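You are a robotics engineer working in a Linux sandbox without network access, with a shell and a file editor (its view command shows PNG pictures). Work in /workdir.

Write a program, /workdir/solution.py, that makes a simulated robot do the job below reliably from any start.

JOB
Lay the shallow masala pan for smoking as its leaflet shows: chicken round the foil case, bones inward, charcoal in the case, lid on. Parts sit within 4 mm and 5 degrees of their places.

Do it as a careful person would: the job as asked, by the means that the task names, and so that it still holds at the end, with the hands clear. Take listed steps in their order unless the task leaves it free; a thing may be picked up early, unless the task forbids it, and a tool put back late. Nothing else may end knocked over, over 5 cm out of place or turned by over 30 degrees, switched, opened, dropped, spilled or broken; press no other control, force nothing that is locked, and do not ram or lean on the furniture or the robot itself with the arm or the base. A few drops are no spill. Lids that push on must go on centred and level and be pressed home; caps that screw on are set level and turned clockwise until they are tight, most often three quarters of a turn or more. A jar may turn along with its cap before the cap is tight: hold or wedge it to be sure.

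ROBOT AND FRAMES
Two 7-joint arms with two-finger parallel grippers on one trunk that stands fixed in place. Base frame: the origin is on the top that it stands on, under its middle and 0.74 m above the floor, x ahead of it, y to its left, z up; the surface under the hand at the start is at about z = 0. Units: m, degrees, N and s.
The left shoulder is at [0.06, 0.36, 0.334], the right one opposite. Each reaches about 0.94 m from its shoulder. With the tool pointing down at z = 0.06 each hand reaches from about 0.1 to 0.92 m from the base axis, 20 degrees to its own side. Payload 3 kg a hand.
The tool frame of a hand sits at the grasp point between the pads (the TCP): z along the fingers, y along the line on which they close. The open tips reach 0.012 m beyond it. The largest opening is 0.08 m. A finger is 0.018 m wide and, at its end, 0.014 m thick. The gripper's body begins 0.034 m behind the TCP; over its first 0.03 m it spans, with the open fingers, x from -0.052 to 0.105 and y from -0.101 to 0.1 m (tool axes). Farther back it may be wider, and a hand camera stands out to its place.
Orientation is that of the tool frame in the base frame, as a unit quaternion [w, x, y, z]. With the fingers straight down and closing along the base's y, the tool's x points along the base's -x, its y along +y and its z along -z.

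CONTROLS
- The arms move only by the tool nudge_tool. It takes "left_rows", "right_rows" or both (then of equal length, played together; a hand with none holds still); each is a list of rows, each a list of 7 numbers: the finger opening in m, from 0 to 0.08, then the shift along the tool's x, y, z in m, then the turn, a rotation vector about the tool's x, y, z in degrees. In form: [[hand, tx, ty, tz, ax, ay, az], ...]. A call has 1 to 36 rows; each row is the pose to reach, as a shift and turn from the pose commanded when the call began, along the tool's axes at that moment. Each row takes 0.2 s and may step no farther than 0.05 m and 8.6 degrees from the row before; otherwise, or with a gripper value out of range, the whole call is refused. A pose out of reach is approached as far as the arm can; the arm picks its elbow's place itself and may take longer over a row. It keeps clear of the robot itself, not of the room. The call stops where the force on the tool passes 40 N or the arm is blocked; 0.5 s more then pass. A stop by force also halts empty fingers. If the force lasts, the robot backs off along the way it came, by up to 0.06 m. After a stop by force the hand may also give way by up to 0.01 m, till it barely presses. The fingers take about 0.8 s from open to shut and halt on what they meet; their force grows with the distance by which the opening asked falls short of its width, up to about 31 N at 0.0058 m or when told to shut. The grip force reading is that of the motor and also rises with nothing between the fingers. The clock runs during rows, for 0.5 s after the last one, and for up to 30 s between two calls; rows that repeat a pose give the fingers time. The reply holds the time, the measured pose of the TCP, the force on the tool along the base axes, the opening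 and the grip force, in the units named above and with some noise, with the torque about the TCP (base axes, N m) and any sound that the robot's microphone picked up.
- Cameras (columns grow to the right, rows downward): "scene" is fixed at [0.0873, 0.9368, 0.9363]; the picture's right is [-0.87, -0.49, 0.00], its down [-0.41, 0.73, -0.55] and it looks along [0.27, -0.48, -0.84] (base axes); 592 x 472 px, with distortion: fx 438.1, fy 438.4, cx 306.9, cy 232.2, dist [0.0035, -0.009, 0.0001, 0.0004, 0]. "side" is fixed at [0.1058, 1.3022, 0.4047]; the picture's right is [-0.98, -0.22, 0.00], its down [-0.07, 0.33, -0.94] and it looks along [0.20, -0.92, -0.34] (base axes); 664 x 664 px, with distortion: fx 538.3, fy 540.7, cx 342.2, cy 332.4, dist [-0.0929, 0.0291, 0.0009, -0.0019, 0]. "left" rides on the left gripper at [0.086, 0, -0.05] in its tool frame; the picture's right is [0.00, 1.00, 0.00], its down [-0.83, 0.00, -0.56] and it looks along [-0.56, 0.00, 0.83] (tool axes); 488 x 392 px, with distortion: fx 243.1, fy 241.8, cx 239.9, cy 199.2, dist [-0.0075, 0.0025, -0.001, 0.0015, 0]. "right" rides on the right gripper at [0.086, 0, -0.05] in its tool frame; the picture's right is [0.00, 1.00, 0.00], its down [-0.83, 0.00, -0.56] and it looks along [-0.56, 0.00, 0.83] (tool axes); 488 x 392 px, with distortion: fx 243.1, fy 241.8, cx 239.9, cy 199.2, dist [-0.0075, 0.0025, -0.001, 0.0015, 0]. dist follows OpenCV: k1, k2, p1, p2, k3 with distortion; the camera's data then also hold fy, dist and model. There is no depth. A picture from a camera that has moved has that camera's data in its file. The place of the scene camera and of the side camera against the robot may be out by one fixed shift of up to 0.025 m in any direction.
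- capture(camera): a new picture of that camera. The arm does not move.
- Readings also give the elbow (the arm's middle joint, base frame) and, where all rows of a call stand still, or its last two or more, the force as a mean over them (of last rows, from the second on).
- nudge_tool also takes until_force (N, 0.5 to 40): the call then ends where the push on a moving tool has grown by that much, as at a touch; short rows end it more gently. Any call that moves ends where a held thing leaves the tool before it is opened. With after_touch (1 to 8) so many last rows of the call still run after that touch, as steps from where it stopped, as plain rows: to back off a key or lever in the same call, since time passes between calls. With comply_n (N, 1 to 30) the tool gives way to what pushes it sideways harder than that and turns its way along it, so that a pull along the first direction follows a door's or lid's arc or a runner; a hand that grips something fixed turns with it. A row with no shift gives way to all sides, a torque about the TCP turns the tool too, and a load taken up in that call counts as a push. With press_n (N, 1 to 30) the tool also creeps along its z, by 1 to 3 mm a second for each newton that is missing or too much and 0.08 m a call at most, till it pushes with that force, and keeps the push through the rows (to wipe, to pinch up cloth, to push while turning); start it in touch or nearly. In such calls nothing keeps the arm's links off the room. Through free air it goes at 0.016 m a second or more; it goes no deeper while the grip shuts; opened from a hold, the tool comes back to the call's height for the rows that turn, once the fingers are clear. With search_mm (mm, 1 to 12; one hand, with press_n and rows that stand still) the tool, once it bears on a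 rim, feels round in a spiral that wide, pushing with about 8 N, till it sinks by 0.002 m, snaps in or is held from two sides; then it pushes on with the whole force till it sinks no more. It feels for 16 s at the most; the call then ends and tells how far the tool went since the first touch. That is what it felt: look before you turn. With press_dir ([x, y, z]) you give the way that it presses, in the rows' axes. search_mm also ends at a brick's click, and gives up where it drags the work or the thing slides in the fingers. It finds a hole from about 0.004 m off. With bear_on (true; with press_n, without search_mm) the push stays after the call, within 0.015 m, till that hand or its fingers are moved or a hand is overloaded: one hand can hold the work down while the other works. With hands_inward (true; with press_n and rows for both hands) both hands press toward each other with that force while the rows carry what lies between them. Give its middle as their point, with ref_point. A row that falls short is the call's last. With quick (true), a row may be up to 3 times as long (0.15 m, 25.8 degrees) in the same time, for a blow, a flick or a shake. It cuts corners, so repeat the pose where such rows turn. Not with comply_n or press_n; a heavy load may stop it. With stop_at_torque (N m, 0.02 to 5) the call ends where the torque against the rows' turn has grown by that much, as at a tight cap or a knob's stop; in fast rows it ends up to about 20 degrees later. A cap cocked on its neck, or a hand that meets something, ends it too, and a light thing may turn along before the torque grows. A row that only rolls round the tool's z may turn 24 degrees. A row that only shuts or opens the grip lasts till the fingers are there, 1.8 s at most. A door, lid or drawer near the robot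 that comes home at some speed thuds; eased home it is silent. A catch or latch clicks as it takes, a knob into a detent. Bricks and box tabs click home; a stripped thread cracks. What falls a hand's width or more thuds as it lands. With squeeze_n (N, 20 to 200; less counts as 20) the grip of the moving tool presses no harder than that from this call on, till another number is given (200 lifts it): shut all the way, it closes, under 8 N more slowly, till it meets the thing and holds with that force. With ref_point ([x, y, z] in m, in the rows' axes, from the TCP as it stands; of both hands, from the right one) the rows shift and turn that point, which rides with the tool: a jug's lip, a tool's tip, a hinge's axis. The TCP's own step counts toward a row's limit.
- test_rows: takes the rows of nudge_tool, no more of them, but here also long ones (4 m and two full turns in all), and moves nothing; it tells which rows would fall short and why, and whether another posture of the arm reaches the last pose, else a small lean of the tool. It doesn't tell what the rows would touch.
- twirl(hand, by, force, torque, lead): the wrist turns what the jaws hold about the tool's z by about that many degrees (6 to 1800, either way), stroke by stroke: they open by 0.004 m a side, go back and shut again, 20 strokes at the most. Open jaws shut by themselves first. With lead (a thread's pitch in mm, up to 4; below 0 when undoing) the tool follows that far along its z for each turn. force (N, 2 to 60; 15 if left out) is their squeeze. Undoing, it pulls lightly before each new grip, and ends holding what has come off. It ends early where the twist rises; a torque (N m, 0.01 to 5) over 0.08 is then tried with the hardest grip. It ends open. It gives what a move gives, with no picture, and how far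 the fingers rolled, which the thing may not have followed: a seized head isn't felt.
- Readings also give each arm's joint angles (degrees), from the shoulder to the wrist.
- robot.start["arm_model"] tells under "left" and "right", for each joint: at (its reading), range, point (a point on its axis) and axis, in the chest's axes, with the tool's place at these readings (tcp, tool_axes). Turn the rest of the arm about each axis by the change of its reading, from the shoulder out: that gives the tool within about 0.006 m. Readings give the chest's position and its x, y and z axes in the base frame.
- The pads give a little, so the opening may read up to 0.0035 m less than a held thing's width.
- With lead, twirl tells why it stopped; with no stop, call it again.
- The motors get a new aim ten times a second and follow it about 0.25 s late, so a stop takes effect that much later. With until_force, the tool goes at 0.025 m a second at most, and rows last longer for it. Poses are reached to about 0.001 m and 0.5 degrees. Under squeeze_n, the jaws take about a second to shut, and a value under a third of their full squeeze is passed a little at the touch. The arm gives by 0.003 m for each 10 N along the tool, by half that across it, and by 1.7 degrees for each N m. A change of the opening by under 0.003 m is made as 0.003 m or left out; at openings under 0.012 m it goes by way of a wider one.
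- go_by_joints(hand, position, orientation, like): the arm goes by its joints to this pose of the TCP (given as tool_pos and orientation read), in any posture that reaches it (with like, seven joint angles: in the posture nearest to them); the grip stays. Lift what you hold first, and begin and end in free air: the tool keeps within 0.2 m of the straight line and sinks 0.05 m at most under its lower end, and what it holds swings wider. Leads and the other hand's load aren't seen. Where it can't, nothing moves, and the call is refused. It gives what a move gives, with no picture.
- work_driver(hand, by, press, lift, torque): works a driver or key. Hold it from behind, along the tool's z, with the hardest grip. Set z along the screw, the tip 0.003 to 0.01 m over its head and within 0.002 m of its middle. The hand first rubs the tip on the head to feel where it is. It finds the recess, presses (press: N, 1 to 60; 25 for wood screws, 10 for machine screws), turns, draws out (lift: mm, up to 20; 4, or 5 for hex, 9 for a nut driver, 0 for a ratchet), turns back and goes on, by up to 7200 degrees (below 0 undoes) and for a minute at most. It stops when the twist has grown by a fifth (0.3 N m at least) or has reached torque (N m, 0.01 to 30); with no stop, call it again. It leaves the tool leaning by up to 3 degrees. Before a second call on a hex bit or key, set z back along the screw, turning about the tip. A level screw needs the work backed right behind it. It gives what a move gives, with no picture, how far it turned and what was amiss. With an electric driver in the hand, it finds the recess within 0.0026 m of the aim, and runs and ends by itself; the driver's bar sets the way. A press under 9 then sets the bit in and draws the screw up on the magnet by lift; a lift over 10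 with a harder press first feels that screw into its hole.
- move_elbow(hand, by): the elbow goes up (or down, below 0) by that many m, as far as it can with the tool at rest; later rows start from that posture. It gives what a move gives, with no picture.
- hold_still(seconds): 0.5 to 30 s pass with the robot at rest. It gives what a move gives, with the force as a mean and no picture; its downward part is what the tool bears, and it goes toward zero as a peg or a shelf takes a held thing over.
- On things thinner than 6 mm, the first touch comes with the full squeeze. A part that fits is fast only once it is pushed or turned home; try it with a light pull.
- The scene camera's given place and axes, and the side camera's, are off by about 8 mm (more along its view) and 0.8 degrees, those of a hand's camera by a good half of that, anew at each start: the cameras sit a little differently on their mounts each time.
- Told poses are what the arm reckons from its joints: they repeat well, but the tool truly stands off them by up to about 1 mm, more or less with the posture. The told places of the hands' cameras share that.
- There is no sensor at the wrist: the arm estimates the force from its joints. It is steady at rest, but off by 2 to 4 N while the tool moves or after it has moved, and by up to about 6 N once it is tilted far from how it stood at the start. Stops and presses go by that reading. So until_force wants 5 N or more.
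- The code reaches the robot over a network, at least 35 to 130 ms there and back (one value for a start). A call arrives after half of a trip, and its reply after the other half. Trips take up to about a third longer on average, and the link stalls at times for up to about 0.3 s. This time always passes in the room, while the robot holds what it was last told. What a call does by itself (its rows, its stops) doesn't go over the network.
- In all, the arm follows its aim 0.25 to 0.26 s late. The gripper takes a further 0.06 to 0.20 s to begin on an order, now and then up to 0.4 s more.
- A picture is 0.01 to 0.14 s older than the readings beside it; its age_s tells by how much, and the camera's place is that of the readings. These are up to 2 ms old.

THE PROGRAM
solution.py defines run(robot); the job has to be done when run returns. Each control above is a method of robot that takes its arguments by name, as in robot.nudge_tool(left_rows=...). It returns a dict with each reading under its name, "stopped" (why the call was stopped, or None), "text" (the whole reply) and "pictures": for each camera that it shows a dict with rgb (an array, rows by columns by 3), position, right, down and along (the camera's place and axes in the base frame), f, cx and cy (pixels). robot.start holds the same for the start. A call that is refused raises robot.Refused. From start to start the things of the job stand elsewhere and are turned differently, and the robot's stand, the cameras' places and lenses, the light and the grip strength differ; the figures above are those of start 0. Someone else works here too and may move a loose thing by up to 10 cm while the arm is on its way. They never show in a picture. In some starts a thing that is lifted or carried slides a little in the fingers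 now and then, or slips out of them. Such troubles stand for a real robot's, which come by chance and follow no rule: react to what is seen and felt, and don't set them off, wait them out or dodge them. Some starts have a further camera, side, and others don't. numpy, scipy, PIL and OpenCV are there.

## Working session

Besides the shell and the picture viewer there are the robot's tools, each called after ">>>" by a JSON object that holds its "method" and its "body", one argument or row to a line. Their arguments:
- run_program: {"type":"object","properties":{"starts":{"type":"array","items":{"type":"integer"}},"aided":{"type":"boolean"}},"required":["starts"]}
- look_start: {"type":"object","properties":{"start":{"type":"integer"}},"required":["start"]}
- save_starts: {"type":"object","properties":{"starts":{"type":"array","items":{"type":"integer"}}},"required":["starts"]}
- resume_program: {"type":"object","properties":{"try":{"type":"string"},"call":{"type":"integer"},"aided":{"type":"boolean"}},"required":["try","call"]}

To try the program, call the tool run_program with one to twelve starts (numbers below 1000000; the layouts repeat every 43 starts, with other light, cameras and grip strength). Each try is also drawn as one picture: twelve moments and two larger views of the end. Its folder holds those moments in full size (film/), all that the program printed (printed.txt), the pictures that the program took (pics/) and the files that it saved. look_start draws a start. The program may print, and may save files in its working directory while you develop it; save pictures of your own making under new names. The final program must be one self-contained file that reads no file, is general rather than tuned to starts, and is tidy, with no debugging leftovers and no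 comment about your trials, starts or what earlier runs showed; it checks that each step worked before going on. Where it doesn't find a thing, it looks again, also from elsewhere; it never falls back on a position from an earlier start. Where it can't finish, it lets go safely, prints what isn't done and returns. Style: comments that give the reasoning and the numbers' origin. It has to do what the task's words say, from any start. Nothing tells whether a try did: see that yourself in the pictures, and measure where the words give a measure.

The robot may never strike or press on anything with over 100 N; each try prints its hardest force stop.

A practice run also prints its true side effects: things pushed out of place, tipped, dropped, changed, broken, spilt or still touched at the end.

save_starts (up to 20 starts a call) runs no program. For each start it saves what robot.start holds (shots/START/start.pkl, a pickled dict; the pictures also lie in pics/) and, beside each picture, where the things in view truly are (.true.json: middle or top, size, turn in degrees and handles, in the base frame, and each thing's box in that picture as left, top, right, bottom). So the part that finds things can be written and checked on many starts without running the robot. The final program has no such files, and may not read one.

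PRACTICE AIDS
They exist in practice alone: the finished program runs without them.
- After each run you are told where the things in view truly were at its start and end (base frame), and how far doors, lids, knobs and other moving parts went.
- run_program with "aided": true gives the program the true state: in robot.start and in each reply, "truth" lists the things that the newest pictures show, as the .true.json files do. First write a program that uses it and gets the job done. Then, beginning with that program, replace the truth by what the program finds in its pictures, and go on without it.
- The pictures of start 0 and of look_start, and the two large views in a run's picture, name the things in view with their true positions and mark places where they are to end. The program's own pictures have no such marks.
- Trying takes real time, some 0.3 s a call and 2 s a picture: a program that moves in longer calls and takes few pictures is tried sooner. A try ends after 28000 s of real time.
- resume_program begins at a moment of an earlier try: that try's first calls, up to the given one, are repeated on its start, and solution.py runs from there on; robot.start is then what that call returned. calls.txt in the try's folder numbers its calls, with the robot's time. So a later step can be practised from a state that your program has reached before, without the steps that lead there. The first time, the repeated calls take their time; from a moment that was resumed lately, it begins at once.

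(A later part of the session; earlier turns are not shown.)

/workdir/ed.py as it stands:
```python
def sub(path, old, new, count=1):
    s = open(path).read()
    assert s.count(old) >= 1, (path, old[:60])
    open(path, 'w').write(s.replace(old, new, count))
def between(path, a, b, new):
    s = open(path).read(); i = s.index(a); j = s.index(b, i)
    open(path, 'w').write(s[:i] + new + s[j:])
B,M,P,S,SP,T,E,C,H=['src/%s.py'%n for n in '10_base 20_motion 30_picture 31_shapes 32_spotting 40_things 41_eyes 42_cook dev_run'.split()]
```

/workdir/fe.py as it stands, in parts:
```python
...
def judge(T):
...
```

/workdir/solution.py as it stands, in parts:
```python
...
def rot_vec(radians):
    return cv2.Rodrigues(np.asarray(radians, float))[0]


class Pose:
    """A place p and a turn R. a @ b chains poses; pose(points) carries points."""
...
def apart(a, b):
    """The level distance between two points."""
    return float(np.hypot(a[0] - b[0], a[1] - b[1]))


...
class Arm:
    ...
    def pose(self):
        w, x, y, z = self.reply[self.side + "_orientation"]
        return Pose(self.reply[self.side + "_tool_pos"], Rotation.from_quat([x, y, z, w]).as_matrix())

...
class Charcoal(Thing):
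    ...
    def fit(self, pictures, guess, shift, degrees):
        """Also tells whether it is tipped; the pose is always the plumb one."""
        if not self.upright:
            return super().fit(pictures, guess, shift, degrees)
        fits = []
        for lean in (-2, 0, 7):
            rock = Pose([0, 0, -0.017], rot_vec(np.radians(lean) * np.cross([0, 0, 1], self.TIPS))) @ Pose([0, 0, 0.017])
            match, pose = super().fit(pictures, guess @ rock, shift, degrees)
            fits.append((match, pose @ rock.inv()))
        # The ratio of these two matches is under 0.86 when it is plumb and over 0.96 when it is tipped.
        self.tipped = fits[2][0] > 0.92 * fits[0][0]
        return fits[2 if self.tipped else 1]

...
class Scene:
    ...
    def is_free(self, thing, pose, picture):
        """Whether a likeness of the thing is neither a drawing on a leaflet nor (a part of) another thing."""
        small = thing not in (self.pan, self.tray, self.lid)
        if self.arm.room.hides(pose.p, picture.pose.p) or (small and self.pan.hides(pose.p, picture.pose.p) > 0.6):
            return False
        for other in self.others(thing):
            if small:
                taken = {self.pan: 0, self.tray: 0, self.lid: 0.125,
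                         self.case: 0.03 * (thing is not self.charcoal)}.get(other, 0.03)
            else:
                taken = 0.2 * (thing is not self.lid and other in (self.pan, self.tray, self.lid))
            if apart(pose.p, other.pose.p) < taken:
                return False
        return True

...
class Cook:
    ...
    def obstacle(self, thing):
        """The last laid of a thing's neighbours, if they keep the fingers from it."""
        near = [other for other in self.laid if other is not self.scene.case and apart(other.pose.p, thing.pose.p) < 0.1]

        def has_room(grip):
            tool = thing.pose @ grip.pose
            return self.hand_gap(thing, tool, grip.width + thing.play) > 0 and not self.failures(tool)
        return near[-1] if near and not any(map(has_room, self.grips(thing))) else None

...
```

```bash
cd /workdir && python3 - <<'EOF'
from ed import *
sub(E,'''            if small:
                taken = {self.pan: 0, self.tray: 0, self.lid: 0.125,
                         self.case: 0.03 * (thing is not self.charcoal)}.get(other, 0.03)
            else:''','''            if {thing, other} == {self.case, self.charcoal}:      # the one may stand in the other
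                taken = 0
            elif small:
                taken = {self.pan: 0, self.tray: 0, self.lid: 0.125}.get(other, 0.03)
            else:''')
EOF
cat build.sh; ./build.sh final; awk 'length>120{print FILENAME": "FNR": "length}' solution.py; wc -l solution.py; python3 -m pyflakes solution.py 2>&1 | head; grep -n -i -E "trial|\brun [0-9]|start [0-9]|earlier run|debug|truth" solution.py; cat fe.py; cat runs/063_start1097/printed.txt | head -30; ls runs/063_start1097
```

```text
#!/bin/bash
# build.sh [final]
cd /workdir; cat src/10_base.py src/20_motion.py src/3*.py src/4*.py > final.py
if [ "$1" = final ]; then cp final.py solution.py; else cat final.py src/dev_run.py $1 > solution.py; fi
python3 -m py_compile solution.py; python3 -m pyflakes final.py 2>/dev/null; wc -l solution.py
1752 solution.py
solution.py: 995: 121
solution.py: 1566: 121
1752 solution.py
python3.13: No module named pyflakes
"""fe.py RUN: errors at the end, from the truth beside the last pictures"""
import pickle,glob,sys,numpy as np
def rz(a): a=np.radians(a); return np.array([[np.cos(a),-np.sin(a)],[np.sin(a),np.cos(a)]])
def judge(T):
    pan=[t for t in T if 'masala' in t['name']][0]; y0=(pan['yaw']+90)%180-90; o=[]
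    for t in T:
        n=t['name']; p=rz(-y0)@(np.array(t['centre'][:2])-pan['centre'][:2])*1000; yaw=t['yaw']-y0
        if 'drumstick' in n or 'thigh' in n:
            r,A=(75.7,(10,50,130,170,250,290)) if 'drum' in n else (84.3,(90,210,330))
            a=min(A,key=lambda a:np.linalg.norm(p-rz(a)@[r,0])); o.append((n.split()[1][:4],np.linalg.norm(p-rz(a)@[r,0]),abs((yaw-a+180)%360-180),t.get('tilt',0)))
        elif 'charcoal' in n: o.append(('coal',np.linalg.norm(p),abs((yaw+180)%360-180),t.get('tilt',0)))
        elif 'foil' in n or 'pan lid' in n: o.append((n.split()[-1],np.linalg.norm(p),0,t.get('tilt',0)))
    w=max(o,key=lambda x:x[1]); v=max(o,key=lambda x:x[2]); u=max(o,key=lambda x:x[3])
    return '%d things; worst %s %.1f mm, %s %.0f deg, %s tilt %.0f'%(len(o),w[0],w[1],v[0],v[2],u[0],u[3])
if __name__=='__main__':
  for d in sorted(glob.glob('runs/%s*'%sys.argv[1])):
    L=pickle.load(open(d+'/log.pkl','rb')); T=max((L[-1][1].get('truth',[]),L[-2][1].get('truth',[])),key=lambda T:sum(any(k in t['name'] for k in('marinated','charcoal','foil','pan')) for t in T))
    print(d[5:],judge(T))
Stopped: the foil case is nowhere to be seen. Not done: foil case, lid.
calls.txt
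dev.txt
film
film.png
log.pkl
pics
printed.txt
solution.py
```

```bash
cd /workdir && python3 - <<'EOF'
from ed import *
sub(T,'''            rock = Pose([0, 0, -0.017], rot_vec(np.radians(lean) * np.cross([0, 0, 1], self.TIPS))) @ Pose([0, 0, 0.017])
''','''            tip = rot_vec(np.radians(lean) * np.cross([0, 0, 1], self.TIPS))
            rock = Pose([0, 0, -0.017], tip) @ Pose([0, 0, 0.017])      # about its foot
''')
sub(C,'''        near = [other for other in self.laid if other is not self.scene.case and apart(other.pose.p, thing.pose.p) < 0.1]
''','''        near = [other for other in self.laid
                if other is not self.scene.case and apart(other.pose.p, thing.pose.p) < 0.1]
''')
EOF
./build.sh final; awk 'length>120{print FILENAME": "FNR": "length}' solution.py; cp -r src src_old8; python3 -c "
print([(s,s%43) for s in range(1290,1333)])"
```

```text
1754 solution.py
[(1290, 0), (1291, 1), (1292, 2), (1293, 3), (1294, 4), (1295, 5), (1296, 6), (1297, 7), (1298, 8), (1299, 9), (1300, 10), (1301, 11), (1302, 12), (1303, 13), (1304, 14), (1305, 15), (1306, 16), (1307, 17), (1308, 18), (1309, 19), (1310, 20), (1311, 21), (1312, 22), (1313, 23), (1314, 24), (1315, 25), (1316, 26), (1317, 27), (1318, 28), (1319, 29), (1320, 30), (1321, 31), (1322, 32), (1323, 33), (1324, 34), (1325, 35), (1326, 36), (1327, 37), (1328, 38), (1329, 39), (1330, 40), (1331, 41), (1332, 42)]
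```

>>> {"method": "run_program", "body": {
  "starts": [1290,1291,1292,1293,1294,1295,1296,1297,1298,1299,1300,1301]
}}

```text
start 1290: the program ran to its end; ended at 735 s after 615 calls; force stops 0; side effects: none; picture: runs/064_start1290/film.png
truly, at the start (base frame, m): shallow masala pan middle [0.336, 0.457, 0.038], turned 0.0 degrees; marinated drumstick middle [0.199, 0.797, 0.019], turned -4.0 degrees; marinated drumstick middle [0.199, 0.729, 0.019], turned -4.0 degrees; marinated thigh chunk middle [0.198, 0.661, 0.02], turned -4.0 degrees; marinated drumstick middle [0.297, 0.796, 0.019], turned 0.0 degrees; marinated drumstick middle [0.297, 0.728, 0.019], turned 0.0 degrees; marinated thigh chunk middle [0.296, 0.66, 0.02], turned 0.0 degrees; marinated drumstick middle [0.395, 0.796, 0.019], turned 4.0 degrees; marinated drumstick middle [0.395, 0.728, 0.019], turned 4.0 degrees; marinated thigh chunk middle [0.394, 0.66, 0.02], turned 4.0 degrees; pleated foil case middle [0.562, 0.346, 0.015], turned 3.0 degrees; charcoal chunk middle [0.447, 0.028, 0.012], turned -53.0 degrees; domed pan lid middle [0.237, 0.158, 0.029], turned 83.0 degrees; steel chicken tray middle [0.295, 0.727, 0.006], turned -90.0 degrees; green tikka cube middle [0.446, -0.055, 0.026], turned -83.0 degrees; green tikka cube middle [0.446, -0.125, 0.026], turned -97.0 degrees
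truly, at the end (base frame, m): shallow masala pan middle [0.336, 0.457, 0.038], turned 0.0 degrees; marinated drumstick middle [0.409, 0.471, 0.023], turned 10.0 degrees; marinated drumstick middle [0.31, 0.386, 0.023], turned -111.0 degrees; marinated thigh chunk middle [0.336, 0.541, 0.024], turned 90.0 degrees; marinated drumstick middle [0.288, 0.515, 0.023], turned 130.0 degrees; marinated drumstick middle [0.262, 0.471, 0.023], turned 170.0 degrees; marinated thigh chunk middle [0.41, 0.415, 0.024], turned -30.0 degrees; marinated drumstick middle [0.385, 0.516, 0.023], turned 50.0 degrees; marinated drumstick middle [0.362, 0.387, 0.023], turned -70.0 degrees; marinated thigh chunk middle [0.264, 0.416, 0.024], turned -150.0 degrees; pleated foil case middle [0.335, 0.457, 0.023], turned 137.0 degrees; domed pan lid middle [0.335, 0.457, 0.096], turned 151.0 degrees; steel chicken tray middle [0.295, 0.727, 0.006], turned -90.0 degrees; smoking leaflet middle [0.628, 0.643, 0.133], turned -88.0 degrees; three-armed handle middle [0.337, -0.66, 0.016], turned -90.0 degrees; chilli cup middle [0.245, -0.84, 0.021], turned -90.0 degrees
truly, parts that move: light switch rocker turns from -7 (shut) to 7 (open) degrees: 7 at the start, 7 to 7 on the way, 7 at the end

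start 1291: the program ran to its end; ended at 774 s after 613 calls; force stops 0; side effects: none; picture: runs/064_start1291/film.png
truly, at the start (base frame, m): shallow masala pan middle [0.303, 0.458, 0.038], turned -1.0 degrees; marinated drumstick middle [0.227, 0.814, 0.019], turned -2.0 degrees; marinated drumstick middle [0.229, 0.746, 0.019], turned -2.0 degrees; marinated thigh chunk middle [0.23, 0.678, 0.02], turned -2.0 degrees; marinated drumstick middle [0.325, 0.817, 0.019], turned 2.0 degrees; marinated drumstick middle [0.327, 0.749, 0.019], turned 2.0 degrees; marinated thigh chunk middle [0.328, 0.681, 0.02], turned 2.0 degrees; marinated drumstick middle [0.423, 0.82, 0.019], turned 6.0 degrees; marinated drumstick middle [0.425, 0.752, 0.019], turned 6.0 degrees; marinated thigh chunk middle [0.426, 0.684, 0.02], turned 6.0 degrees; pleated foil case middle [0.49, 0.121, 0.015], turned -113.0 degrees; charcoal chunk middle [0.509, 0.343, 0.012], turned 102.0 degrees; domed pan lid middle [0.304, 0.179, 0.029], turned -88.0 degrees; green tikka cube middle [0.446, -0.055, 0.026], turned -83.0 degrees; orange tikka cube middle [0.379, -0.055, 0.026], turned -97.0 degrees; green tikka cube middle [0.446, -0.125, 0.026], turned -97.0 degrees
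truly, at the end (base frame, m): shallow masala pan middle [0.303, 0.457, 0.038], turned -2.0 degrees; marinated drumstick middle [0.379, 0.467, 0.023], turned 10.0 degrees; marinated drumstick middle [0.275, 0.386, 0.023], turned -110.0 degrees; marinated thigh chunk middle [0.306, 0.541, 0.024], turned 88.0 degrees; marinated drumstick middle [0.256, 0.516, 0.023], turned 128.0 degrees; marinated drumstick middle [0.229, 0.472, 0.023], turned 169.0 degrees; marinated thigh chunk middle [0.374, 0.413, 0.024], turned -32.0 degrees; marinated drumstick middle [0.354, 0.514, 0.023], turned 49.0 degrees; marinated drumstick middle [0.327, 0.386, 0.023], turned -72.0 degrees; marinated thigh chunk middle [0.231, 0.417, 0.024], turned -150.0 degrees; pleated foil case middle [0.302, 0.456, 0.023], turned -113.0 degrees; charcoal chunk middle [0.304, 0.457, 0.028], turned -1.0 degrees; domed pan lid middle [0.302, 0.457, 0.096], turned -30.0 degrees; steel chicken tray middle [0.326, 0.747, 0.006], turned -88.0 degrees; smoking leaflet middle [0.627, 0.653, 0.133], turned -89.0 degrees; three-armed handle middle [0.337, -0.66, 0.016], turned -90.0 degrees
truly, parts that move: light switch rocker turns from -7 (shut) to 7 (open) degrees: 7 at the start, 7 to 7 on the way, 7 at the end

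start 1292: the program ran to its end; ended at 758 s after 624 calls; force stops 0; side effects: none; picture: runs/064_start1292/film.png
truly, at the start (base frame, m): shallow masala pan middle [0.318, 0.457, 0.038], turned 3.0 degrees; marinated drumstick middle [0.241, 0.812, 0.019], turned -9.0 degrees; marinated drumstick middle [0.236, 0.744, 0.019], turned -9.0 degrees; marinated thigh chunk middle [0.229, 0.677, 0.02], turned -9.0 degrees; marinated drumstick middle [0.339, 0.804, 0.019], turned -5.0 degrees; marinated drumstick middle [0.333, 0.736, 0.019], turned -5.0 degrees; marinated thigh chunk middle [0.327, 0.669, 0.02], turned -5.0 degrees; marinated drumstick middle [0.437, 0.796, 0.019], turned -1.0 degrees; marinated drumstick middle [0.431, 0.729, 0.019], turned -1.0 degrees; marinated thigh chunk middle [0.425, 0.661, 0.02], turned -1.0 degrees; pleated foil case middle [0.6, 0.37, 0.015], turned -109.0 degrees; charcoal chunk middle [0.541, 0.216, 0.012], turned -27.0 degrees; domed pan lid middle [0.328, 0.177, 0.029], turned -92.0 degrees; green tikka cube middle [0.446, -0.055, 0.026], turned -83.0 degrees; smoking leaflet middle [0.619, 0.658, 0.133], turned -88.0 degrees; orange tikka cube middle [0.379, -0.055, 0.026], turned -97.0 degrees
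truly, at the end (base frame, m): shallow masala pan middle [0.318, 0.457, 0.038], turned 3.0 degrees; marinated drumstick middle [0.393, 0.474, 0.023], turned 13.0 degrees; marinated drumstick middle [0.365, 0.517, 0.023], turned 53.0 degrees; marinated thigh chunk middle [0.314, 0.54, 0.024], turned 93.0 degrees; marinated drumstick middle [0.268, 0.511, 0.023], turned 133.0 degrees; marinated drumstick middle [0.244, 0.465, 0.023], turned 174.0 degrees; marinated thigh chunk middle [0.394, 0.419, 0.024], turned -26.0 degrees; marinated drumstick middle [0.297, 0.385, 0.023], turned -107.0 degrees; marinated drumstick middle [0.349, 0.387, 0.023], turned -66.0 degrees; marinated thigh chunk middle [0.248, 0.41, 0.024], turned -147.0 degrees; pleated foil case middle [0.32, 0.456, 0.023], turned 29.0 degrees; charcoal chunk middle [0.32, 0.457, 0.028], turned 4.0 degrees; domed pan lid middle [0.318, 0.456, 0.096], turned -37.0 degrees; steel chicken tray middle [0.332, 0.735, 0.006], turned -95.0 degrees; smoking leaflet middle [0.619, 0.658, 0.133], turned -88.0 degrees; three-armed handle middle [0.337, -0.66, 0.016], turned -90.0 degrees
truly, parts that move: light switch rocker turns from -7 (shut) to 7 (open) degrees: 7 at the start, 7 to 7 on the way, 7 at the end

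start 1293: the program ran to its end; ended at 1004 s after 799 calls; force stops 0; side effects: none; picture: runs/064_start1293/film.png
truly, at the start (base frame, m): shallow masala pan middle [0.337, 0.447, 0.038], turned -3.0 degrees; marinated drumstick middle [0.199, 0.806, 0.019], turned 1.0 degrees; marinated drumstick middle [0.205, 0.738, 0.019], turned 1.0 degrees; marinated thigh chunk middle [0.21, 0.671, 0.02], turned 1.0 degrees; marinated drumstick middle [0.296, 0.815, 0.019], turned 5.0 degrees; marinated drumstick middle [0.302, 0.747, 0.019], turned 5.0 degrees; marinated thigh chunk middle [0.307, 0.679, 0.02], turned 5.0 degrees; marinated drumstick middle [0.394, 0.823, 0.019], turned 9.0 degrees; marinated drumstick middle [0.4, 0.755, 0.019], turned 9.0 degrees; marinated thigh chunk middle [0.405, 0.687, 0.02], turned 9.0 degrees; pleated foil case middle [0.52, 0.174, 0.015], turned 23.0 degrees; charcoal chunk middle [0.399, 0.226, 0.012], turned -118.0 degrees; domed pan lid middle [0.215, 0.14, 0.029], turned -178.0 degrees; green tikka cube middle [0.446, -0.055, 0.026], turned -83.0 degrees; orange tikka cube middle [0.378, -0.055, 0.026], turned -97.0 degrees; green tikka cube middle [0.446, -0.125, 0.026], turned -97.0 degrees
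truly, at the end (base frame, m): shallow masala pan middle [0.337, 0.447, 0.038], turned -3.0 degrees; marinated drumstick middle [0.413, 0.454, 0.023], turned 7.0 degrees; marinated drumstick middle [0.306, 0.378, 0.023], turned -113.0 degrees; marinated thigh chunk middle [0.406, 0.4, 0.024], turned -32.0 degrees; marinated drumstick middle [0.293, 0.508, 0.023], turned 126.0 degrees; marinated drumstick middle [0.263, 0.466, 0.023], turned 169.0 degrees; marinated thigh chunk middle [0.342, 0.529, 0.024], turned 86.0 degrees; marinated drumstick middle [0.39, 0.502, 0.023], turned 49.0 degrees; marinated drumstick middle [0.357, 0.374, 0.023], turned -73.0 degrees; marinated thigh chunk middle [0.262, 0.408, 0.024], turned -154.0 degrees; pleated foil case middle [0.336, 0.447, 0.023], turned 20.0 degrees; charcoal chunk middle [0.337, 0.448, 0.028], turned -3.0 degrees; domed pan lid middle [0.336, 0.447, 0.096], turned -107.0 degrees; steel chicken tray middle [0.301, 0.745, 0.006], turned -85.0 degrees; smoking leaflet middle [0.629, 0.63, 0.133], turned -90.0 degrees; three-armed handle middle [0.337, -0.66, 0.016], turned -90.0 degrees
truly, parts that move: light switch rocker turns from -7 (shut) to 7 (open) degrees: 7 at the start, 7 to 7 on the way, 7 at the end

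start 1294: the program ran to its end; ended at 764 s after 594 calls; force stops 0; side effects: none; picture: runs/064_start1294/film.png
truly, at the start (base frame, m): shallow masala pan middle [0.337, 0.529, 0.038], turned -5.0 degrees; marinated drumstick middle [0.207, 0.872, 0.019], turned -5.0 degrees; marinated drumstick middle [0.206, 0.804, 0.019], turned -5.0 degrees; marinated thigh chunk middle [0.204, 0.736, 0.02], turned -5.0 degrees; marinated drumstick middle [0.305, 0.871, 0.019], turned -1.0 degrees; marinated drumstick middle [0.304, 0.803, 0.019], turned -1.0 degrees; marinated thigh chunk middle [0.302, 0.735, 0.02], turned -1.0 degrees; marinated drumstick middle [0.403, 0.869, 0.019], turned 3.0 degrees; marinated drumstick middle [0.402, 0.801, 0.019], turned 3.0 degrees; marinated thigh chunk middle [0.4, 0.733, 0.02], turned 3.0 degrees; pleated foil case middle [0.508, 0.222, 0.015], turned -103.0 degrees; charcoal chunk middle [0.588, 0.441, 0.012], turned -166.0 degrees; domed pan lid middle [0.249, 0.228, 0.029], turned 2.0 degrees; green tikka cube middle [0.446, 0.045, 0.026], turned -83.0 degrees; green tikka cube middle [0.446, -0.025, 0.026], turned -97.0 degrees; orange tikka cube middle [0.378, 0.045, 0.026], turned -97.0 degrees
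truly, at the end (base frame, m): shallow masala pan middle [0.337, 0.529, 0.038], turned -5.0 degrees; marinated drumstick middle [0.413, 0.535, 0.023], turned 4.0 degrees; marinated drumstick middle [0.39, 0.583, 0.023], turned 45.0 degrees; marinated thigh chunk middle [0.343, 0.613, 0.024], turned 85.0 degrees; marinated drumstick middle [0.293, 0.591, 0.023], turned 125.0 degrees; marinated drumstick middle [0.263, 0.548, 0.023], turned 165.0 degrees; marinated thigh chunk middle [0.405, 0.48, 0.024], turned -35.0 degrees; marinated drumstick middle [0.305, 0.461, 0.023], turned -115.0 degrees; marinated drumstick middle [0.356, 0.455, 0.023], turned -75.0 degrees; marinated thigh chunk middle [0.26, 0.494, 0.024], turned -154.0 degrees; pleated foil case middle [0.336, 0.529, 0.023], turned -109.0 degrees; charcoal chunk middle [0.336, 0.529, 0.028], turned -4.0 degrees; domed pan lid middle [0.336, 0.528, 0.096], turned 69.0 degrees; steel chicken tray middle [0.303, 0.801, 0.006], turned -91.0 degrees; smoking leaflet middle [0.631, 0.767, 0.133], turned -92.0 degrees; chilli cup middle [0.245, -0.74, 0.021], turned -90.0 degrees
truly, parts that move: light switch rocker turns from -7 (shut) to 7 (open) degrees: 7 at the start, 7 to 7 on the way, 7 at the end

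start 1295: the program ran to its end; ended at 755 s after 622 calls; force stops 0; side effects: none; picture: runs/064_start1295/film.png
truly, at the start (base frame, m): shallow masala pan middle [0.324, 0.451, 0.038], turned 3.0 degrees; marinated drumstick middle [0.231, 0.828, 0.019], turned -12.0 degrees; marinated drumstick middle [0.221, 0.761, 0.019], turned -12.0 degrees; marinated thigh chunk middle [0.21, 0.693, 0.02], turned -12.0 degrees; marinated drumstick middle [0.328, 0.814, 0.019], turned -8.0 degrees; marinated drumstick middle [0.318, 0.746, 0.019], turned -8.0 degrees; marinated thigh chunk middle [0.307, 0.679, 0.02], turned -8.0 degrees; marinated drumstick middle [0.425, 0.799, 0.019], turned -4.0 degrees; marinated drumstick middle [0.415, 0.732, 0.019], turned -4.0 degrees; marinated thigh chunk middle [0.404, 0.665, 0.02], turned -4.0 degrees; pleated foil case middle [0.596, 0.245, 0.015], turned 0.0 degrees; charcoal chunk middle [0.56, 0.363, 0.012], turned 146.0 degrees; domed pan lid middle [0.317, 0.155, 0.029], turned -90.0 degrees; green tikka cube middle [0.446, -0.055, 0.026], turned -83.0 degrees; green tikka cube middle [0.446, -0.125, 0.026], turned -97.0 degrees; orange tikka cube middle [0.379, -0.055, 0.026], turned -97.0 degrees
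truly, at the end (base frame, m): shallow masala pan middle [0.324, 0.451, 0.038], turned 3.0 degrees; marinated drumstick middle [0.399, 0.468, 0.023], turned 13.0 degrees; marinated drumstick middle [0.37, 0.513, 0.023], turned 52.0 degrees; marinated thigh chunk middle [0.319, 0.536, 0.024], turned 94.0 degrees; marinated drumstick middle [0.272, 0.507, 0.023], turned 134.0 degrees; marinated drumstick middle [0.248, 0.46, 0.023], turned 173.0 degrees; marinated thigh chunk middle [0.253, 0.405, 0.024], turned -147.0 degrees; marinated drumstick middle [0.302, 0.378, 0.023], turned -107.0 degrees; marinated drumstick middle [0.353, 0.381, 0.023], turned -67.0 degrees; marinated thigh chunk middle [0.399, 0.413, 0.024], turned -26.0 degrees; pleated foil case middle [0.323, 0.451, 0.023], turned 93.0 degrees; charcoal chunk middle [0.323, 0.451, 0.028], turned 3.0 degrees; domed pan lid middle [0.324, 0.452, 0.096], turned -32.0 degrees; steel chicken tray middle [0.316, 0.745, 0.006], turned -98.0 degrees; smoking leaflet middle [0.634, 0.648, 0.133], turned -91.0 degrees; three-armed handle middle [0.337, -0.66, 0.016], turned -90.0 degrees
truly, parts that move: light switch rocker turns from -7 (shut) to 7 (open) degrees: 7 at the start, 7 to 7 on the way, 7 at the end

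start 1296: the program ran to its end; ended at 765 s after 633 calls; force stops 0; side effects: none; picture: runs/064_start1296/film.png
truly, at the start (base frame, m): shallow masala pan middle [0.312, 0.502, 0.038], turned 5.0 degrees; marinated drumstick middle [0.243, 0.866, 0.019], turned 1.0 degrees; marinated drumstick middle [0.249, 0.798, 0.019], turned 1.0 degrees; marinated thigh chunk middle [0.254, 0.73, 0.02], turned 1.0 degrees; marinated drumstick middle [0.341, 0.874, 0.019], turned 5.0 degrees; marinated drumstick middle [0.346, 0.806, 0.019], turned 5.0 degrees; marinated thigh chunk middle [0.351, 0.738, 0.02], turned 5.0 degrees; marinated drumstick middle [0.439, 0.882, 0.019], turned 9.0 degrees; marinated drumstick middle [0.444, 0.815, 0.019], turned 9.0 degrees; marinated thigh chunk middle [0.449, 0.747, 0.02], turned 9.0 degrees; pleated foil case middle [0.676, 0.266, 0.015], turned 11.0 degrees; charcoal chunk middle [0.499, 0.149, 0.012], turned 53.0 degrees; domed pan lid middle [0.263, 0.184, 0.029], turned 92.0 degrees; green tikka cube middle [0.446, -0.005, 0.026], turned -83.0 degrees; orange tikka cube middle [0.379, -0.005, 0.026], turned -97.0 degrees; green tikka cube middle [0.446, -0.075, 0.026], turned -97.0 degrees
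truly, at the end (base frame, m): shallow masala pan middle [0.311, 0.503, 0.038], turned 5.0 degrees; marinated drumstick middle [0.385, 0.521, 0.023], turned 14.0 degrees; marinated drumstick middle [0.358, 0.564, 0.023], turned 55.0 degrees; marinated thigh chunk middle [0.305, 0.587, 0.024], turned 95.0 degrees; marinated drumstick middle [0.259, 0.558, 0.023], turned 136.0 degrees; marinated drumstick middle [0.236, 0.509, 0.023], turned 175.0 degrees; marinated thigh chunk middle [0.242, 0.454, 0.024], turned -145.0 degrees; marinated drumstick middle [0.292, 0.431, 0.023], turned -104.0 degrees; marinated drumstick middle [0.343, 0.434, 0.023], turned -66.0 degrees; marinated thigh chunk middle [0.388, 0.466, 0.024], turned -25.0 degrees; pleated foil case middle [0.312, 0.503, 0.023], turned -164.0 degrees; charcoal chunk middle [0.311, 0.504, 0.028], turned 6.0 degrees; domed pan lid middle [0.311, 0.503, 0.096], turned 163.0 degrees; steel chicken tray middle [0.345, 0.805, 0.006], turned -85.0 degrees; smoking leaflet middle [0.624, 0.713, 0.133], turned -91.0 degrees; chilli cup middle [0.245, -0.79, 0.021], turned -90.0 degrees
truly, parts that move: light switch rocker turns from -7 (shut) to 7 (open) degrees: 7 at the start, 7 to 7 on the way, 7 at the end

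start 1297: the program ran to its end; ended at 707 s after 587 calls; force stops 0; side effects: none; picture: runs/064_start1297/film.png
truly, at the start (base frame, m): shallow masala pan middle [0.327, 0.454, 0.038], turned -178.0 degrees; marinated drumstick middle [0.263, 0.826, 0.019], turned -6.0 degrees; marinated drumstick middle [0.261, 0.758, 0.019], turned -6.0 degrees; marinated thigh chunk middle [0.258, 0.69, 0.02], turned -6.0 degrees; marinated drumstick middle [0.361, 0.823, 0.019], turned -2.0 degrees; marinated drumstick middle [0.359, 0.755, 0.019], turned -2.0 degrees; marinated thigh chunk middle [0.356, 0.687, 0.02], turned -2.0 degrees; marinated drumstick middle [0.459, 0.82, 0.019], turned 2.0 degrees; marinated drumstick middle [0.457, 0.752, 0.019], turned 2.0 degrees; marinated thigh chunk middle [0.454, 0.684, 0.02], turned 2.0 degrees; pleated foil case middle [0.572, 0.289, 0.015], turned 28.0 degrees; charcoal chunk middle [0.572, 0.168, 0.012], turned 146.0 degrees; domed pan lid middle [0.319, 0.156, 0.029], turned -81.0 degrees; green tikka cube middle [0.446, -0.055, 0.026], turned -83.0 degrees; green tikka cube middle [0.446, -0.125, 0.026], turned -97.0 degrees; orange tikka cube middle [0.379, -0.055, 0.026], turned -97.0 degrees
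truly, at the end (base frame, m): shallow masala pan middle [0.327, 0.454, 0.038], turned -178.0 degrees; marinated drumstick middle [0.402, 0.469, 0.023], turned 12.0 degrees; marinated drumstick middle [0.375, 0.514, 0.023], turned 51.0 degrees; marinated thigh chunk middle [0.325, 0.538, 0.024], turned 92.0 degrees; marinated drumstick middle [0.278, 0.511, 0.023], turned 132.0 degrees; marinated drumstick middle [0.252, 0.465, 0.023], turned 172.0 degrees; marinated thigh chunk middle [0.257, 0.41, 0.024], turned -147.0 degrees; marinated drumstick middle [0.304, 0.383, 0.023], turned -108.0 degrees; marinated drumstick middle [0.355, 0.384, 0.023], turned -68.0 degrees; marinated thigh chunk middle [0.401, 0.414, 0.024], turned -28.0 degrees; pleated foil case middle [0.326, 0.454, 0.023], turned 75.0 degrees; charcoal chunk middle [0.327, 0.455, 0.028], turned 3.0 degrees; domed pan lid middle [0.327, 0.454, 0.096], turned -23.0 degrees; steel chicken tray middle [0.357, 0.753, 0.006], turned -92.0 degrees; smoking leaflet middle [0.629, 0.631, 0.133], turned -90.0 degrees; three-armed handle middle [0.337, -0.66, 0.016], turned -90.0 degrees
truly, parts that move: light switch rocker turns from -7 (shut) to 7 (open) degrees: 7 at the start, 7 to 7 on the way, 7 at the end

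start 1298: the program ran to its end; ended at 715 s after 603 calls; force stops 1, the hardest at 40 N; side effects: none; picture: runs/064_start1298/film.png
truly, at the start (base frame, m): shallow masala pan middle [0.332, 0.459, 0.038], turned 0.0 degrees; marinated drumstick middle [0.151, 0.816, 0.019], turned -9.0 degrees; marinated drumstick middle [0.146, 0.748, 0.019], turned -9.0 degrees; marinated thigh chunk middle [0.139, 0.681, 0.02], turned -9.0 degrees; marinated drumstick middle [0.249, 0.808, 0.019], turned -5.0 degrees; marinated drumstick middle [0.244, 0.74, 0.019], turned -5.0 degrees; marinated thigh chunk middle [0.237, 0.673, 0.02], turned -5.0 degrees; marinated drumstick middle [0.347, 0.8, 0.019], turned -1.0 degrees; marinated drumstick middle [0.341, 0.732, 0.019], turned -1.0 degrees; marinated thigh chunk middle [0.335, 0.665, 0.02], turned -1.0 degrees; pleated foil case middle [0.572, 0.275, 0.015], turned -121.0 degrees; charcoal chunk middle [0.455, 0.275, 0.012], turned -96.0 degrees; domed pan lid middle [0.293, 0.155, 0.029], turned -178.0 degrees; green tikka cube middle [0.446, -0.055, 0.026], turned -83.0 degrees; orange tikka cube middle [0.378, -0.055, 0.026], turned -97.0 degrees; green tikka cube middle [0.446, -0.125, 0.026], turned -97.0 degrees
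truly, at the end (base frame, m): shallow masala pan middle [0.332, 0.459, 0.038], turned 0.0 degrees; marinated drumstick middle [0.406, 0.472, 0.023], turned 11.0 degrees; marinated drumstick middle [0.38, 0.517, 0.023], turned 49.0 degrees; marinated thigh chunk middle [0.332, 0.544, 0.024], turned 90.0 degrees; marinated drumstick middle [0.285, 0.517, 0.023], turned 130.0 degrees; marinated drumstick middle [0.258, 0.472, 0.023], turned 170.0 degrees; marinated thigh chunk middle [0.26, 0.418, 0.024], turned -150.0 degrees; marinated drumstick middle [0.306, 0.389, 0.023], turned -109.0 degrees; marinated drumstick middle [0.356, 0.388, 0.023], turned -70.0 degrees; marinated thigh chunk middle [0.403, 0.417, 0.024], turned -30.0 degrees; pleated foil case middle [0.331, 0.459, 0.023], turned -77.0 degrees; domed pan lid middle [0.331, 0.459, 0.096], turned -117.0 degrees; smoking leaflet middle [0.622, 0.619, 0.133], turned -88.0 degrees; steel chicken tray middle [0.242, 0.739, 0.006], turned -95.0 degrees; three-armed handle middle [0.337, -0.66, 0.016], turned -90.0 degrees; chilli cup middle [0.245, -0.84, 0.021], turned -90.0 degrees

start 1299: the program ran to its end; ended at 740 s after 589 calls; force stops 0; side effects: none; picture: runs/064_start1299/film.png
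truly, at the start (base frame, m): shallow masala pan middle [0.339, 0.457, 0.038], turned -1.0 degrees; marinated drumstick middle [0.226, 0.828, 0.019], turned -5.0 degrees; marinated drumstick middle [0.225, 0.76, 0.019], turned -5.0 degrees; marinated thigh chunk middle [0.222, 0.692, 0.02], turned -5.0 degrees; marinated drumstick middle [0.324, 0.826, 0.019], turned -1.0 degrees; marinated drumstick middle [0.323, 0.758, 0.019], turned -1.0 degrees; marinated thigh chunk middle [0.32, 0.69, 0.02], turned -1.0 degrees; marinated drumstick middle [0.422, 0.824, 0.019], turned 3.0 degrees; marinated drumstick middle [0.421, 0.756, 0.019], turned 3.0 degrees; marinated thigh chunk middle [0.418, 0.688, 0.02], turned 3.0 degrees; pleated foil case middle [0.562, 0.3, 0.015], turned -167.0 degrees; charcoal chunk middle [0.44, 0.261, 0.012], turned -152.0 degrees; domed pan lid middle [0.239, 0.162, 0.029], turned -99.0 degrees; green tikka cube middle [0.446, -0.055, 0.026], turned -83.0 degrees; green tikka cube middle [0.446, -0.125, 0.026], turned -97.0 degrees; orange tikka cube middle [0.379, -0.055, 0.026], turned -97.0 degrees
truly, at the end (base frame, m): shallow masala pan middle [0.339, 0.457, 0.038], turned -1.0 degrees; marinated drumstick middle [0.414, 0.469, 0.023], turned 11.0 degrees; marinated drumstick middle [0.389, 0.515, 0.023], turned 49.0 degrees; marinated thigh chunk middle [0.339, 0.543, 0.024], turned 89.0 degrees; marinated drumstick middle [0.292, 0.518, 0.023], turned 130.0 degrees; marinated drumstick middle [0.264, 0.473, 0.023], turned 169.0 degrees; marinated thigh chunk middle [0.264, 0.417, 0.024], turned -152.0 degrees; marinated drumstick middle [0.31, 0.387, 0.023], turned -111.0 degrees; marinated drumstick middle [0.362,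 0.385, 0.023], turned -71.0 degrees; marinated thigh chunk middle [0.41, 0.414, 0.024], turned -31.0 degrees; pleated foil case middle [0.337, 0.457, 0.023], turned -165.0 degrees; domed pan lid middle [0.339, 0.457, 0.096], turned -32.0 degrees; smoking leaflet middle [0.621, 0.639, 0.133], turned -90.0 degrees; steel chicken tray middle [0.321, 0.757, 0.006], turned -91.0 degrees; three-armed handle middle [0.337, -0.66, 0.016], turned -90.0 degrees; chilli cup middle [0.245, -0.84, 0.021], turned -90.0 degrees
truly, parts that move: light switch rocker turns from -7 (shut) to 7 (open) degrees: 7 at the start, 7 to 7 on the way, 7 at the end
foil case: it is not where it was

start 1300: the program ran to its end; ended at 694 s after 574 calls; force stops 0; side effects: none; picture: runs/064_start1300/film.png
truly, at the start (base frame, m): shallow masala pan middle [0.326, 0.458, 0.038], turned -2.0 degrees; marinated drumstick middle [0.24, 0.836, 0.019], turned -5.0 degrees; marinated drumstick middle [0.239, 0.768, 0.019], turned -5.0 degrees; marinated thigh chunk middle [0.237, 0.7, 0.02], turned -5.0 degrees; marinated drumstick middle [0.338, 0.834, 0.019], turned -1.0 degrees; marinated drumstick middle [0.337, 0.766, 0.019], turned -1.0 degrees; marinated thigh chunk middle [0.335, 0.698, 0.02], turned -1.0 degrees; marinated drumstick middle [0.436, 0.833, 0.019], turned 3.0 degrees; marinated drumstick middle [0.435, 0.765, 0.019], turned 3.0 degrees; marinated thigh chunk middle [0.433, 0.696, 0.02], turned 3.0 degrees; pleated foil case middle [0.591, 0.299, 0.015], turned 165.0 degrees; charcoal chunk middle [0.54, 0.135, 0.012], turned 133.0 degrees; domed pan lid middle [0.251, 0.156, 0.029], turned -82.0 degrees; green tikka cube middle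 [0.446, -0.055, 0.026], turned -83.0 degrees; green tikka cube middle [0.446, -0.125, 0.026], turned -97.0 degrees; orange tikka cube middle [0.379, -0.055, 0.026], turned -97.0 degrees
truly, at the end (base frame, m): shallow masala pan middle [0.326, 0.458, 0.038], turned -2.0 degrees; marinated drumstick middle [0.401, 0.468, 0.023], turned 8.0 degrees; marinated drumstick middle [0.376, 0.516, 0.023], turned 48.0 degrees; marinated thigh chunk middle [0.328, 0.542, 0.024], turned 90.0 degrees; marinated drumstick middle [0.279, 0.517, 0.023], turned 128.0 degrees; marinated drumstick middle [0.251, 0.473, 0.023], turned 168.0 degrees; marinated thigh chunk middle [0.251, 0.417, 0.024], turned -151.0 degrees; marinated drumstick middle [0.298, 0.388, 0.023], turned -112.0 degrees; marinated drumstick middle [0.349, 0.386, 0.023], turned -72.0 degrees; marinated thigh chunk middle [0.398, 0.413, 0.024], turned -31.0 degrees; pleated foil case middle [0.325, 0.458, 0.023], turned -151.0 degrees; charcoal chunk middle [0.326, 0.458, 0.028], turned -1.0 degrees; domed pan lid middle [0.326, 0.459, 0.096], turned -16.0 degrees; smoking leaflet middle [0.628, 0.599, 0.133], turned -92.0 degrees; steel chicken tray middle [0.335, 0.765, 0.006], turned -91.0 degrees; three-armed handle middle [0.337, -0.66, 0.016], turned -90.0 degrees
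truly, parts that move: light switch rocker turns from -7 (shut) to 7 (open) degrees: 7 at the start, 7 to 7 on the way, 7 at the end

start 1301: the program ran to its end; ended at 746 s after 598 calls; force stops 0; side effects: none; picture: runs/064_start1301/film.png
truly, at the start (base frame, m): shallow masala pan middle [0.299, 0.464, 0.038], turned -1.0 degrees; marinated drumstick middle [0.263, 0.807, 0.019], turned -8.0 degrees; marinated drumstick middle [0.258, 0.739, 0.019], turned -8.0 degrees; marinated thigh chunk middle [0.253, 0.671, 0.02], turned -8.0 degrees; marinated drumstick middle [0.361, 0.8, 0.019], turned -4.0 degrees; marinated drumstick middle [0.356, 0.732, 0.019], turned -4.0 degrees; marinated thigh chunk middle [0.351, 0.664, 0.02], turned -4.0 degrees; marinated drumstick middle [0.459, 0.793, 0.019], turned 0.0 degrees; marinated drumstick middle [0.454, 0.726, 0.019], turned 0.0 degrees; marinated thigh chunk middle [0.448, 0.658, 0.02], turned 0.0 degrees; pleated foil case middle [0.556, 0.354, 0.015], turned 68.0 degrees; charcoal chunk middle [0.659, 0.229, 0.012], turned 151.0 degrees; domed pan lid middle [0.249, 0.154, 0.029], turned 163.0 degrees; green tikka cube middle [0.446, -0.055, 0.026], turned -83.0 degrees; green tikka cube middle [0.446, -0.125, 0.026], turned -97.0 degrees; orange tikka cube middle [0.379, -0.055, 0.026], turned -97.0 degrees
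truly, at the end (base frame, m): shallow masala pan middle [0.299, 0.464, 0.038], turned -1.0 degrees; marinated drumstick middle [0.375, 0.475, 0.023], turned 9.0 degrees; marinated drumstick middle [0.349, 0.522, 0.023], turned 49.0 degrees; marinated thigh chunk middle [0.3, 0.549, 0.024], turned 90.0 degrees; marinated drumstick middle [0.25, 0.523, 0.023], turned 129.0 degrees; marinated drumstick middle [0.224, 0.478, 0.023], turned 168.0 degrees; marinated thigh chunk middle [0.373, 0.42, 0.024], turned -31.0 degrees; marinated drumstick middle [0.272, 0.393, 0.023], turned -111.0 degrees; marinated drumstick middle [0.324, 0.392, 0.023], turned -70.0 degrees; marinated thigh chunk middle [0.225, 0.422, 0.024], turned -151.0 degrees; pleated foil case middle [0.299, 0.464, 0.023], turned 112.0 degrees; charcoal chunk middle [0.299, 0.465, 0.028], turned 0.0 degrees; domed pan lid middle [0.299, 0.464, 0.096], turned -126.0 degrees; steel chicken tray middle [0.355, 0.731, 0.006], turned -94.0 degrees; smoking leaflet middle [0.628, 0.65, 0.133], turned -90.0 degrees; three-armed handle middle [0.337, -0.66, 0.016], turned -90.0 degrees
truly, parts that move: light switch rocker turns from -7 (shut) to 7 (open) degrees: 7 at the start, 7 to 7 on the way, 7 at the end; door lever turns from 0 (shut) to 40 (open) degrees: -0 at the start, -0 to -0 on the way, -0 at the end
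```

```bash
cd /workdir && ls runs/064_start1298 runs/064_start1298/film; grep -n -i -E "stop|force" runs/064_start1298/calls.txt | grep -v until_force | head; head -5 runs/064_start1298/calls.txt | cut -c1-250
cat > ends.py <<'EOF'
"""ends.py < text: one line a try: start | pan x y yaw | d x y yaw ... | c ... | case x y | coal x y yaw | lid x y  (mm)"""
import sys,numpy as np
from fe import judge
N={'p':'shallow masala pan','d':'marinated drumstick','c':'marinated thigh chunk','f':'pleated foil case','k':'charcoal chunk','l':'domed pan lid'}
for line in sys.stdin:
    a=line.split('|'); T=[]
    for t in a[1:]:
        t=t.split(); v=list(map(float,t[1:]))+[0]
        T.append(dict(name=N[t[0]],centre=[v[0]/1000,v[1]/1000],yaw=v[2]))
    print(a[0],judge(T))
EOF
python3 ends.py <<'EOF'
1290|p 336 457 0|d 409 471 10|d 310 386 -111|c 336 541 90|d 288 515 130|d 262 471 170|c 410 415 -30|d 385 516 50|d 362 387 -70|c 264 416 -150|f 335 457|l 335 457
1291|p 303 457 -2|d 379 467 10|d 275 386 -110|c 306 541 88|d 256 516 128|d 229 472 169|c 374 413 -32|d 354 514 49|d 327 386 -72|c 231 417 -150|f 302 456|k 304 457 -1|l 302 457
1292|p 318 457 3|d 393 474 13|d 365 517 53|c 314 540 93|d 268 511 133|d 244 465 174|c 394 419 -26|d 297 385 -107|d 349 387 -66|c 248 410 -147|f 320 456|k 320 457 4|l 318 456
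1293|p 337 447 -3|d 413 454 7|d 306 378 -113|c 406 400 -32|d 293 508 126|d 263 466 169|c 342 529 86|d 390 502 49|d 357 374 -73|c 262 408 -154|f 336 447|k 337 448 -3|l 336 447
1294|p 337 529 -5|d 413 535 4|d 390 583 45|c 343 613 85|d 293 591 125|d 263 548 165|c 405 480 -35|d 305 461 -115|d 356 455 -75|c 260 494 -154|f 336 529|k 336 529 -4|l 336 528
1295|p 324 451 3|d 399 468 13|d 370 513 52|c 319 536 94|d 272 507 134|d 248 460 173|c 253 405 -147|d 302 378 -107|d 353 381 -67|c 399 413 -26|f 323 451|k 323 451 3|l 324 452
1296|p 311 503 5|d 385 521 14|d 358 564 55|c 305 587 95|d 259 558 136|d 236 509 175|c 242 454 -145|d 292 431 -104|d 343 434 -66|c 388 466 -25|f 312 503|k 311 504 6|l 311 503
1297|p 327 454 -178|d 402 469 12|d 375 514 51|c 325 538 92|d 278 511 132|d 252 465 172|c 257 410 -147|d 304 383 -108|d 355 384 -68|c 401 414 -28|f 326 454|k 327 455 3|l 327 454
1298|p 332 459 0|d 406 472 11|d 380 517 49|c 332 544 90|d 285 517 130|d 258 472 170|c 260 418 -150|d 306 389 -109|d 356 388 -70|c 403 417 -30|f 331 459|l 331 459
1299|p 339 457 -1|d 414 469 11|d 389 515 49|c 339 543 89|d 292 518 130|d 264 473 169|c 264 417 -152|d 310 387 -111|d 362 385 -71|c 410 414 -31|f 337 457|l 339 457
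1300|p 326 458 -2|d 401 468 8|d 376 516 48|c 328 542 90|d 279 517 128|d 251 473 168|c 251 417 -151|d 298 388 -112|d 349 386 -72|c 398 413 -31|f 325 458|k 326 458 -1|l 326 459
1301|p 299 464 -1|d 375 475 9|d 349 522 49|c 300 549 90|d 250 523 129|d 224 478 168|c 373 420 -31|d 272 393 -111|d 324 392 -70|c 225 422 -151|f 299 464|k 299 465 0|l 299 464
EOF
```

```text
runs/064_start1298:
calls.txt
film
film.png
pics
printed.txt
solution.py

runs/064_start1298/film:
00_0s.png
01_23s.png
02_52s.png
03_78s.png
04_144s.png
05_181s.png
06_240s.png
07_298s.png
08_369s.png
09_458s.png
10_597s.png
11_715s.png
1 2.4 s go_by_joints
2 4.1 s go_by_joints
3 5.6 s go_by_joints
4 7.1 s nudge_tool
5 8.1 s nudge_tool
1290 11 things; worst drum 1.8 mm, drum 1 deg, drum tilt 0
1291 12 things; worst thig 2.5 mm, drum 2 deg, drum tilt 0
1292 12 things; worst case 2.2 mm, drum 1 deg, drum tilt 0
1293 12 things; worst drum 2.4 mm, drum 2 deg, drum tilt 0
1294 12 things; worst lid 1.4 mm, drum 1 deg, drum tilt 0
1295 12 things; worst drum 1.6 mm, drum 1 deg, drum tilt 0
1296 12 things; worst drum 3.7 mm, drum 1 deg, drum tilt 0
1297 12 things; worst drum 1.8 mm, drum 1 deg, drum tilt 0
1298 11 things; worst thig 2.0 mm, drum 1 deg, drum tilt 0
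1299 11 things; worst drum 2.3 mm, drum 2 deg, drum tilt 0
1300 12 things; worst drum 1.9 mm, thig 2 deg, drum tilt 0
1301 12 things; worst thig 1.8 mm, thig 1 deg, drum tilt 0
```

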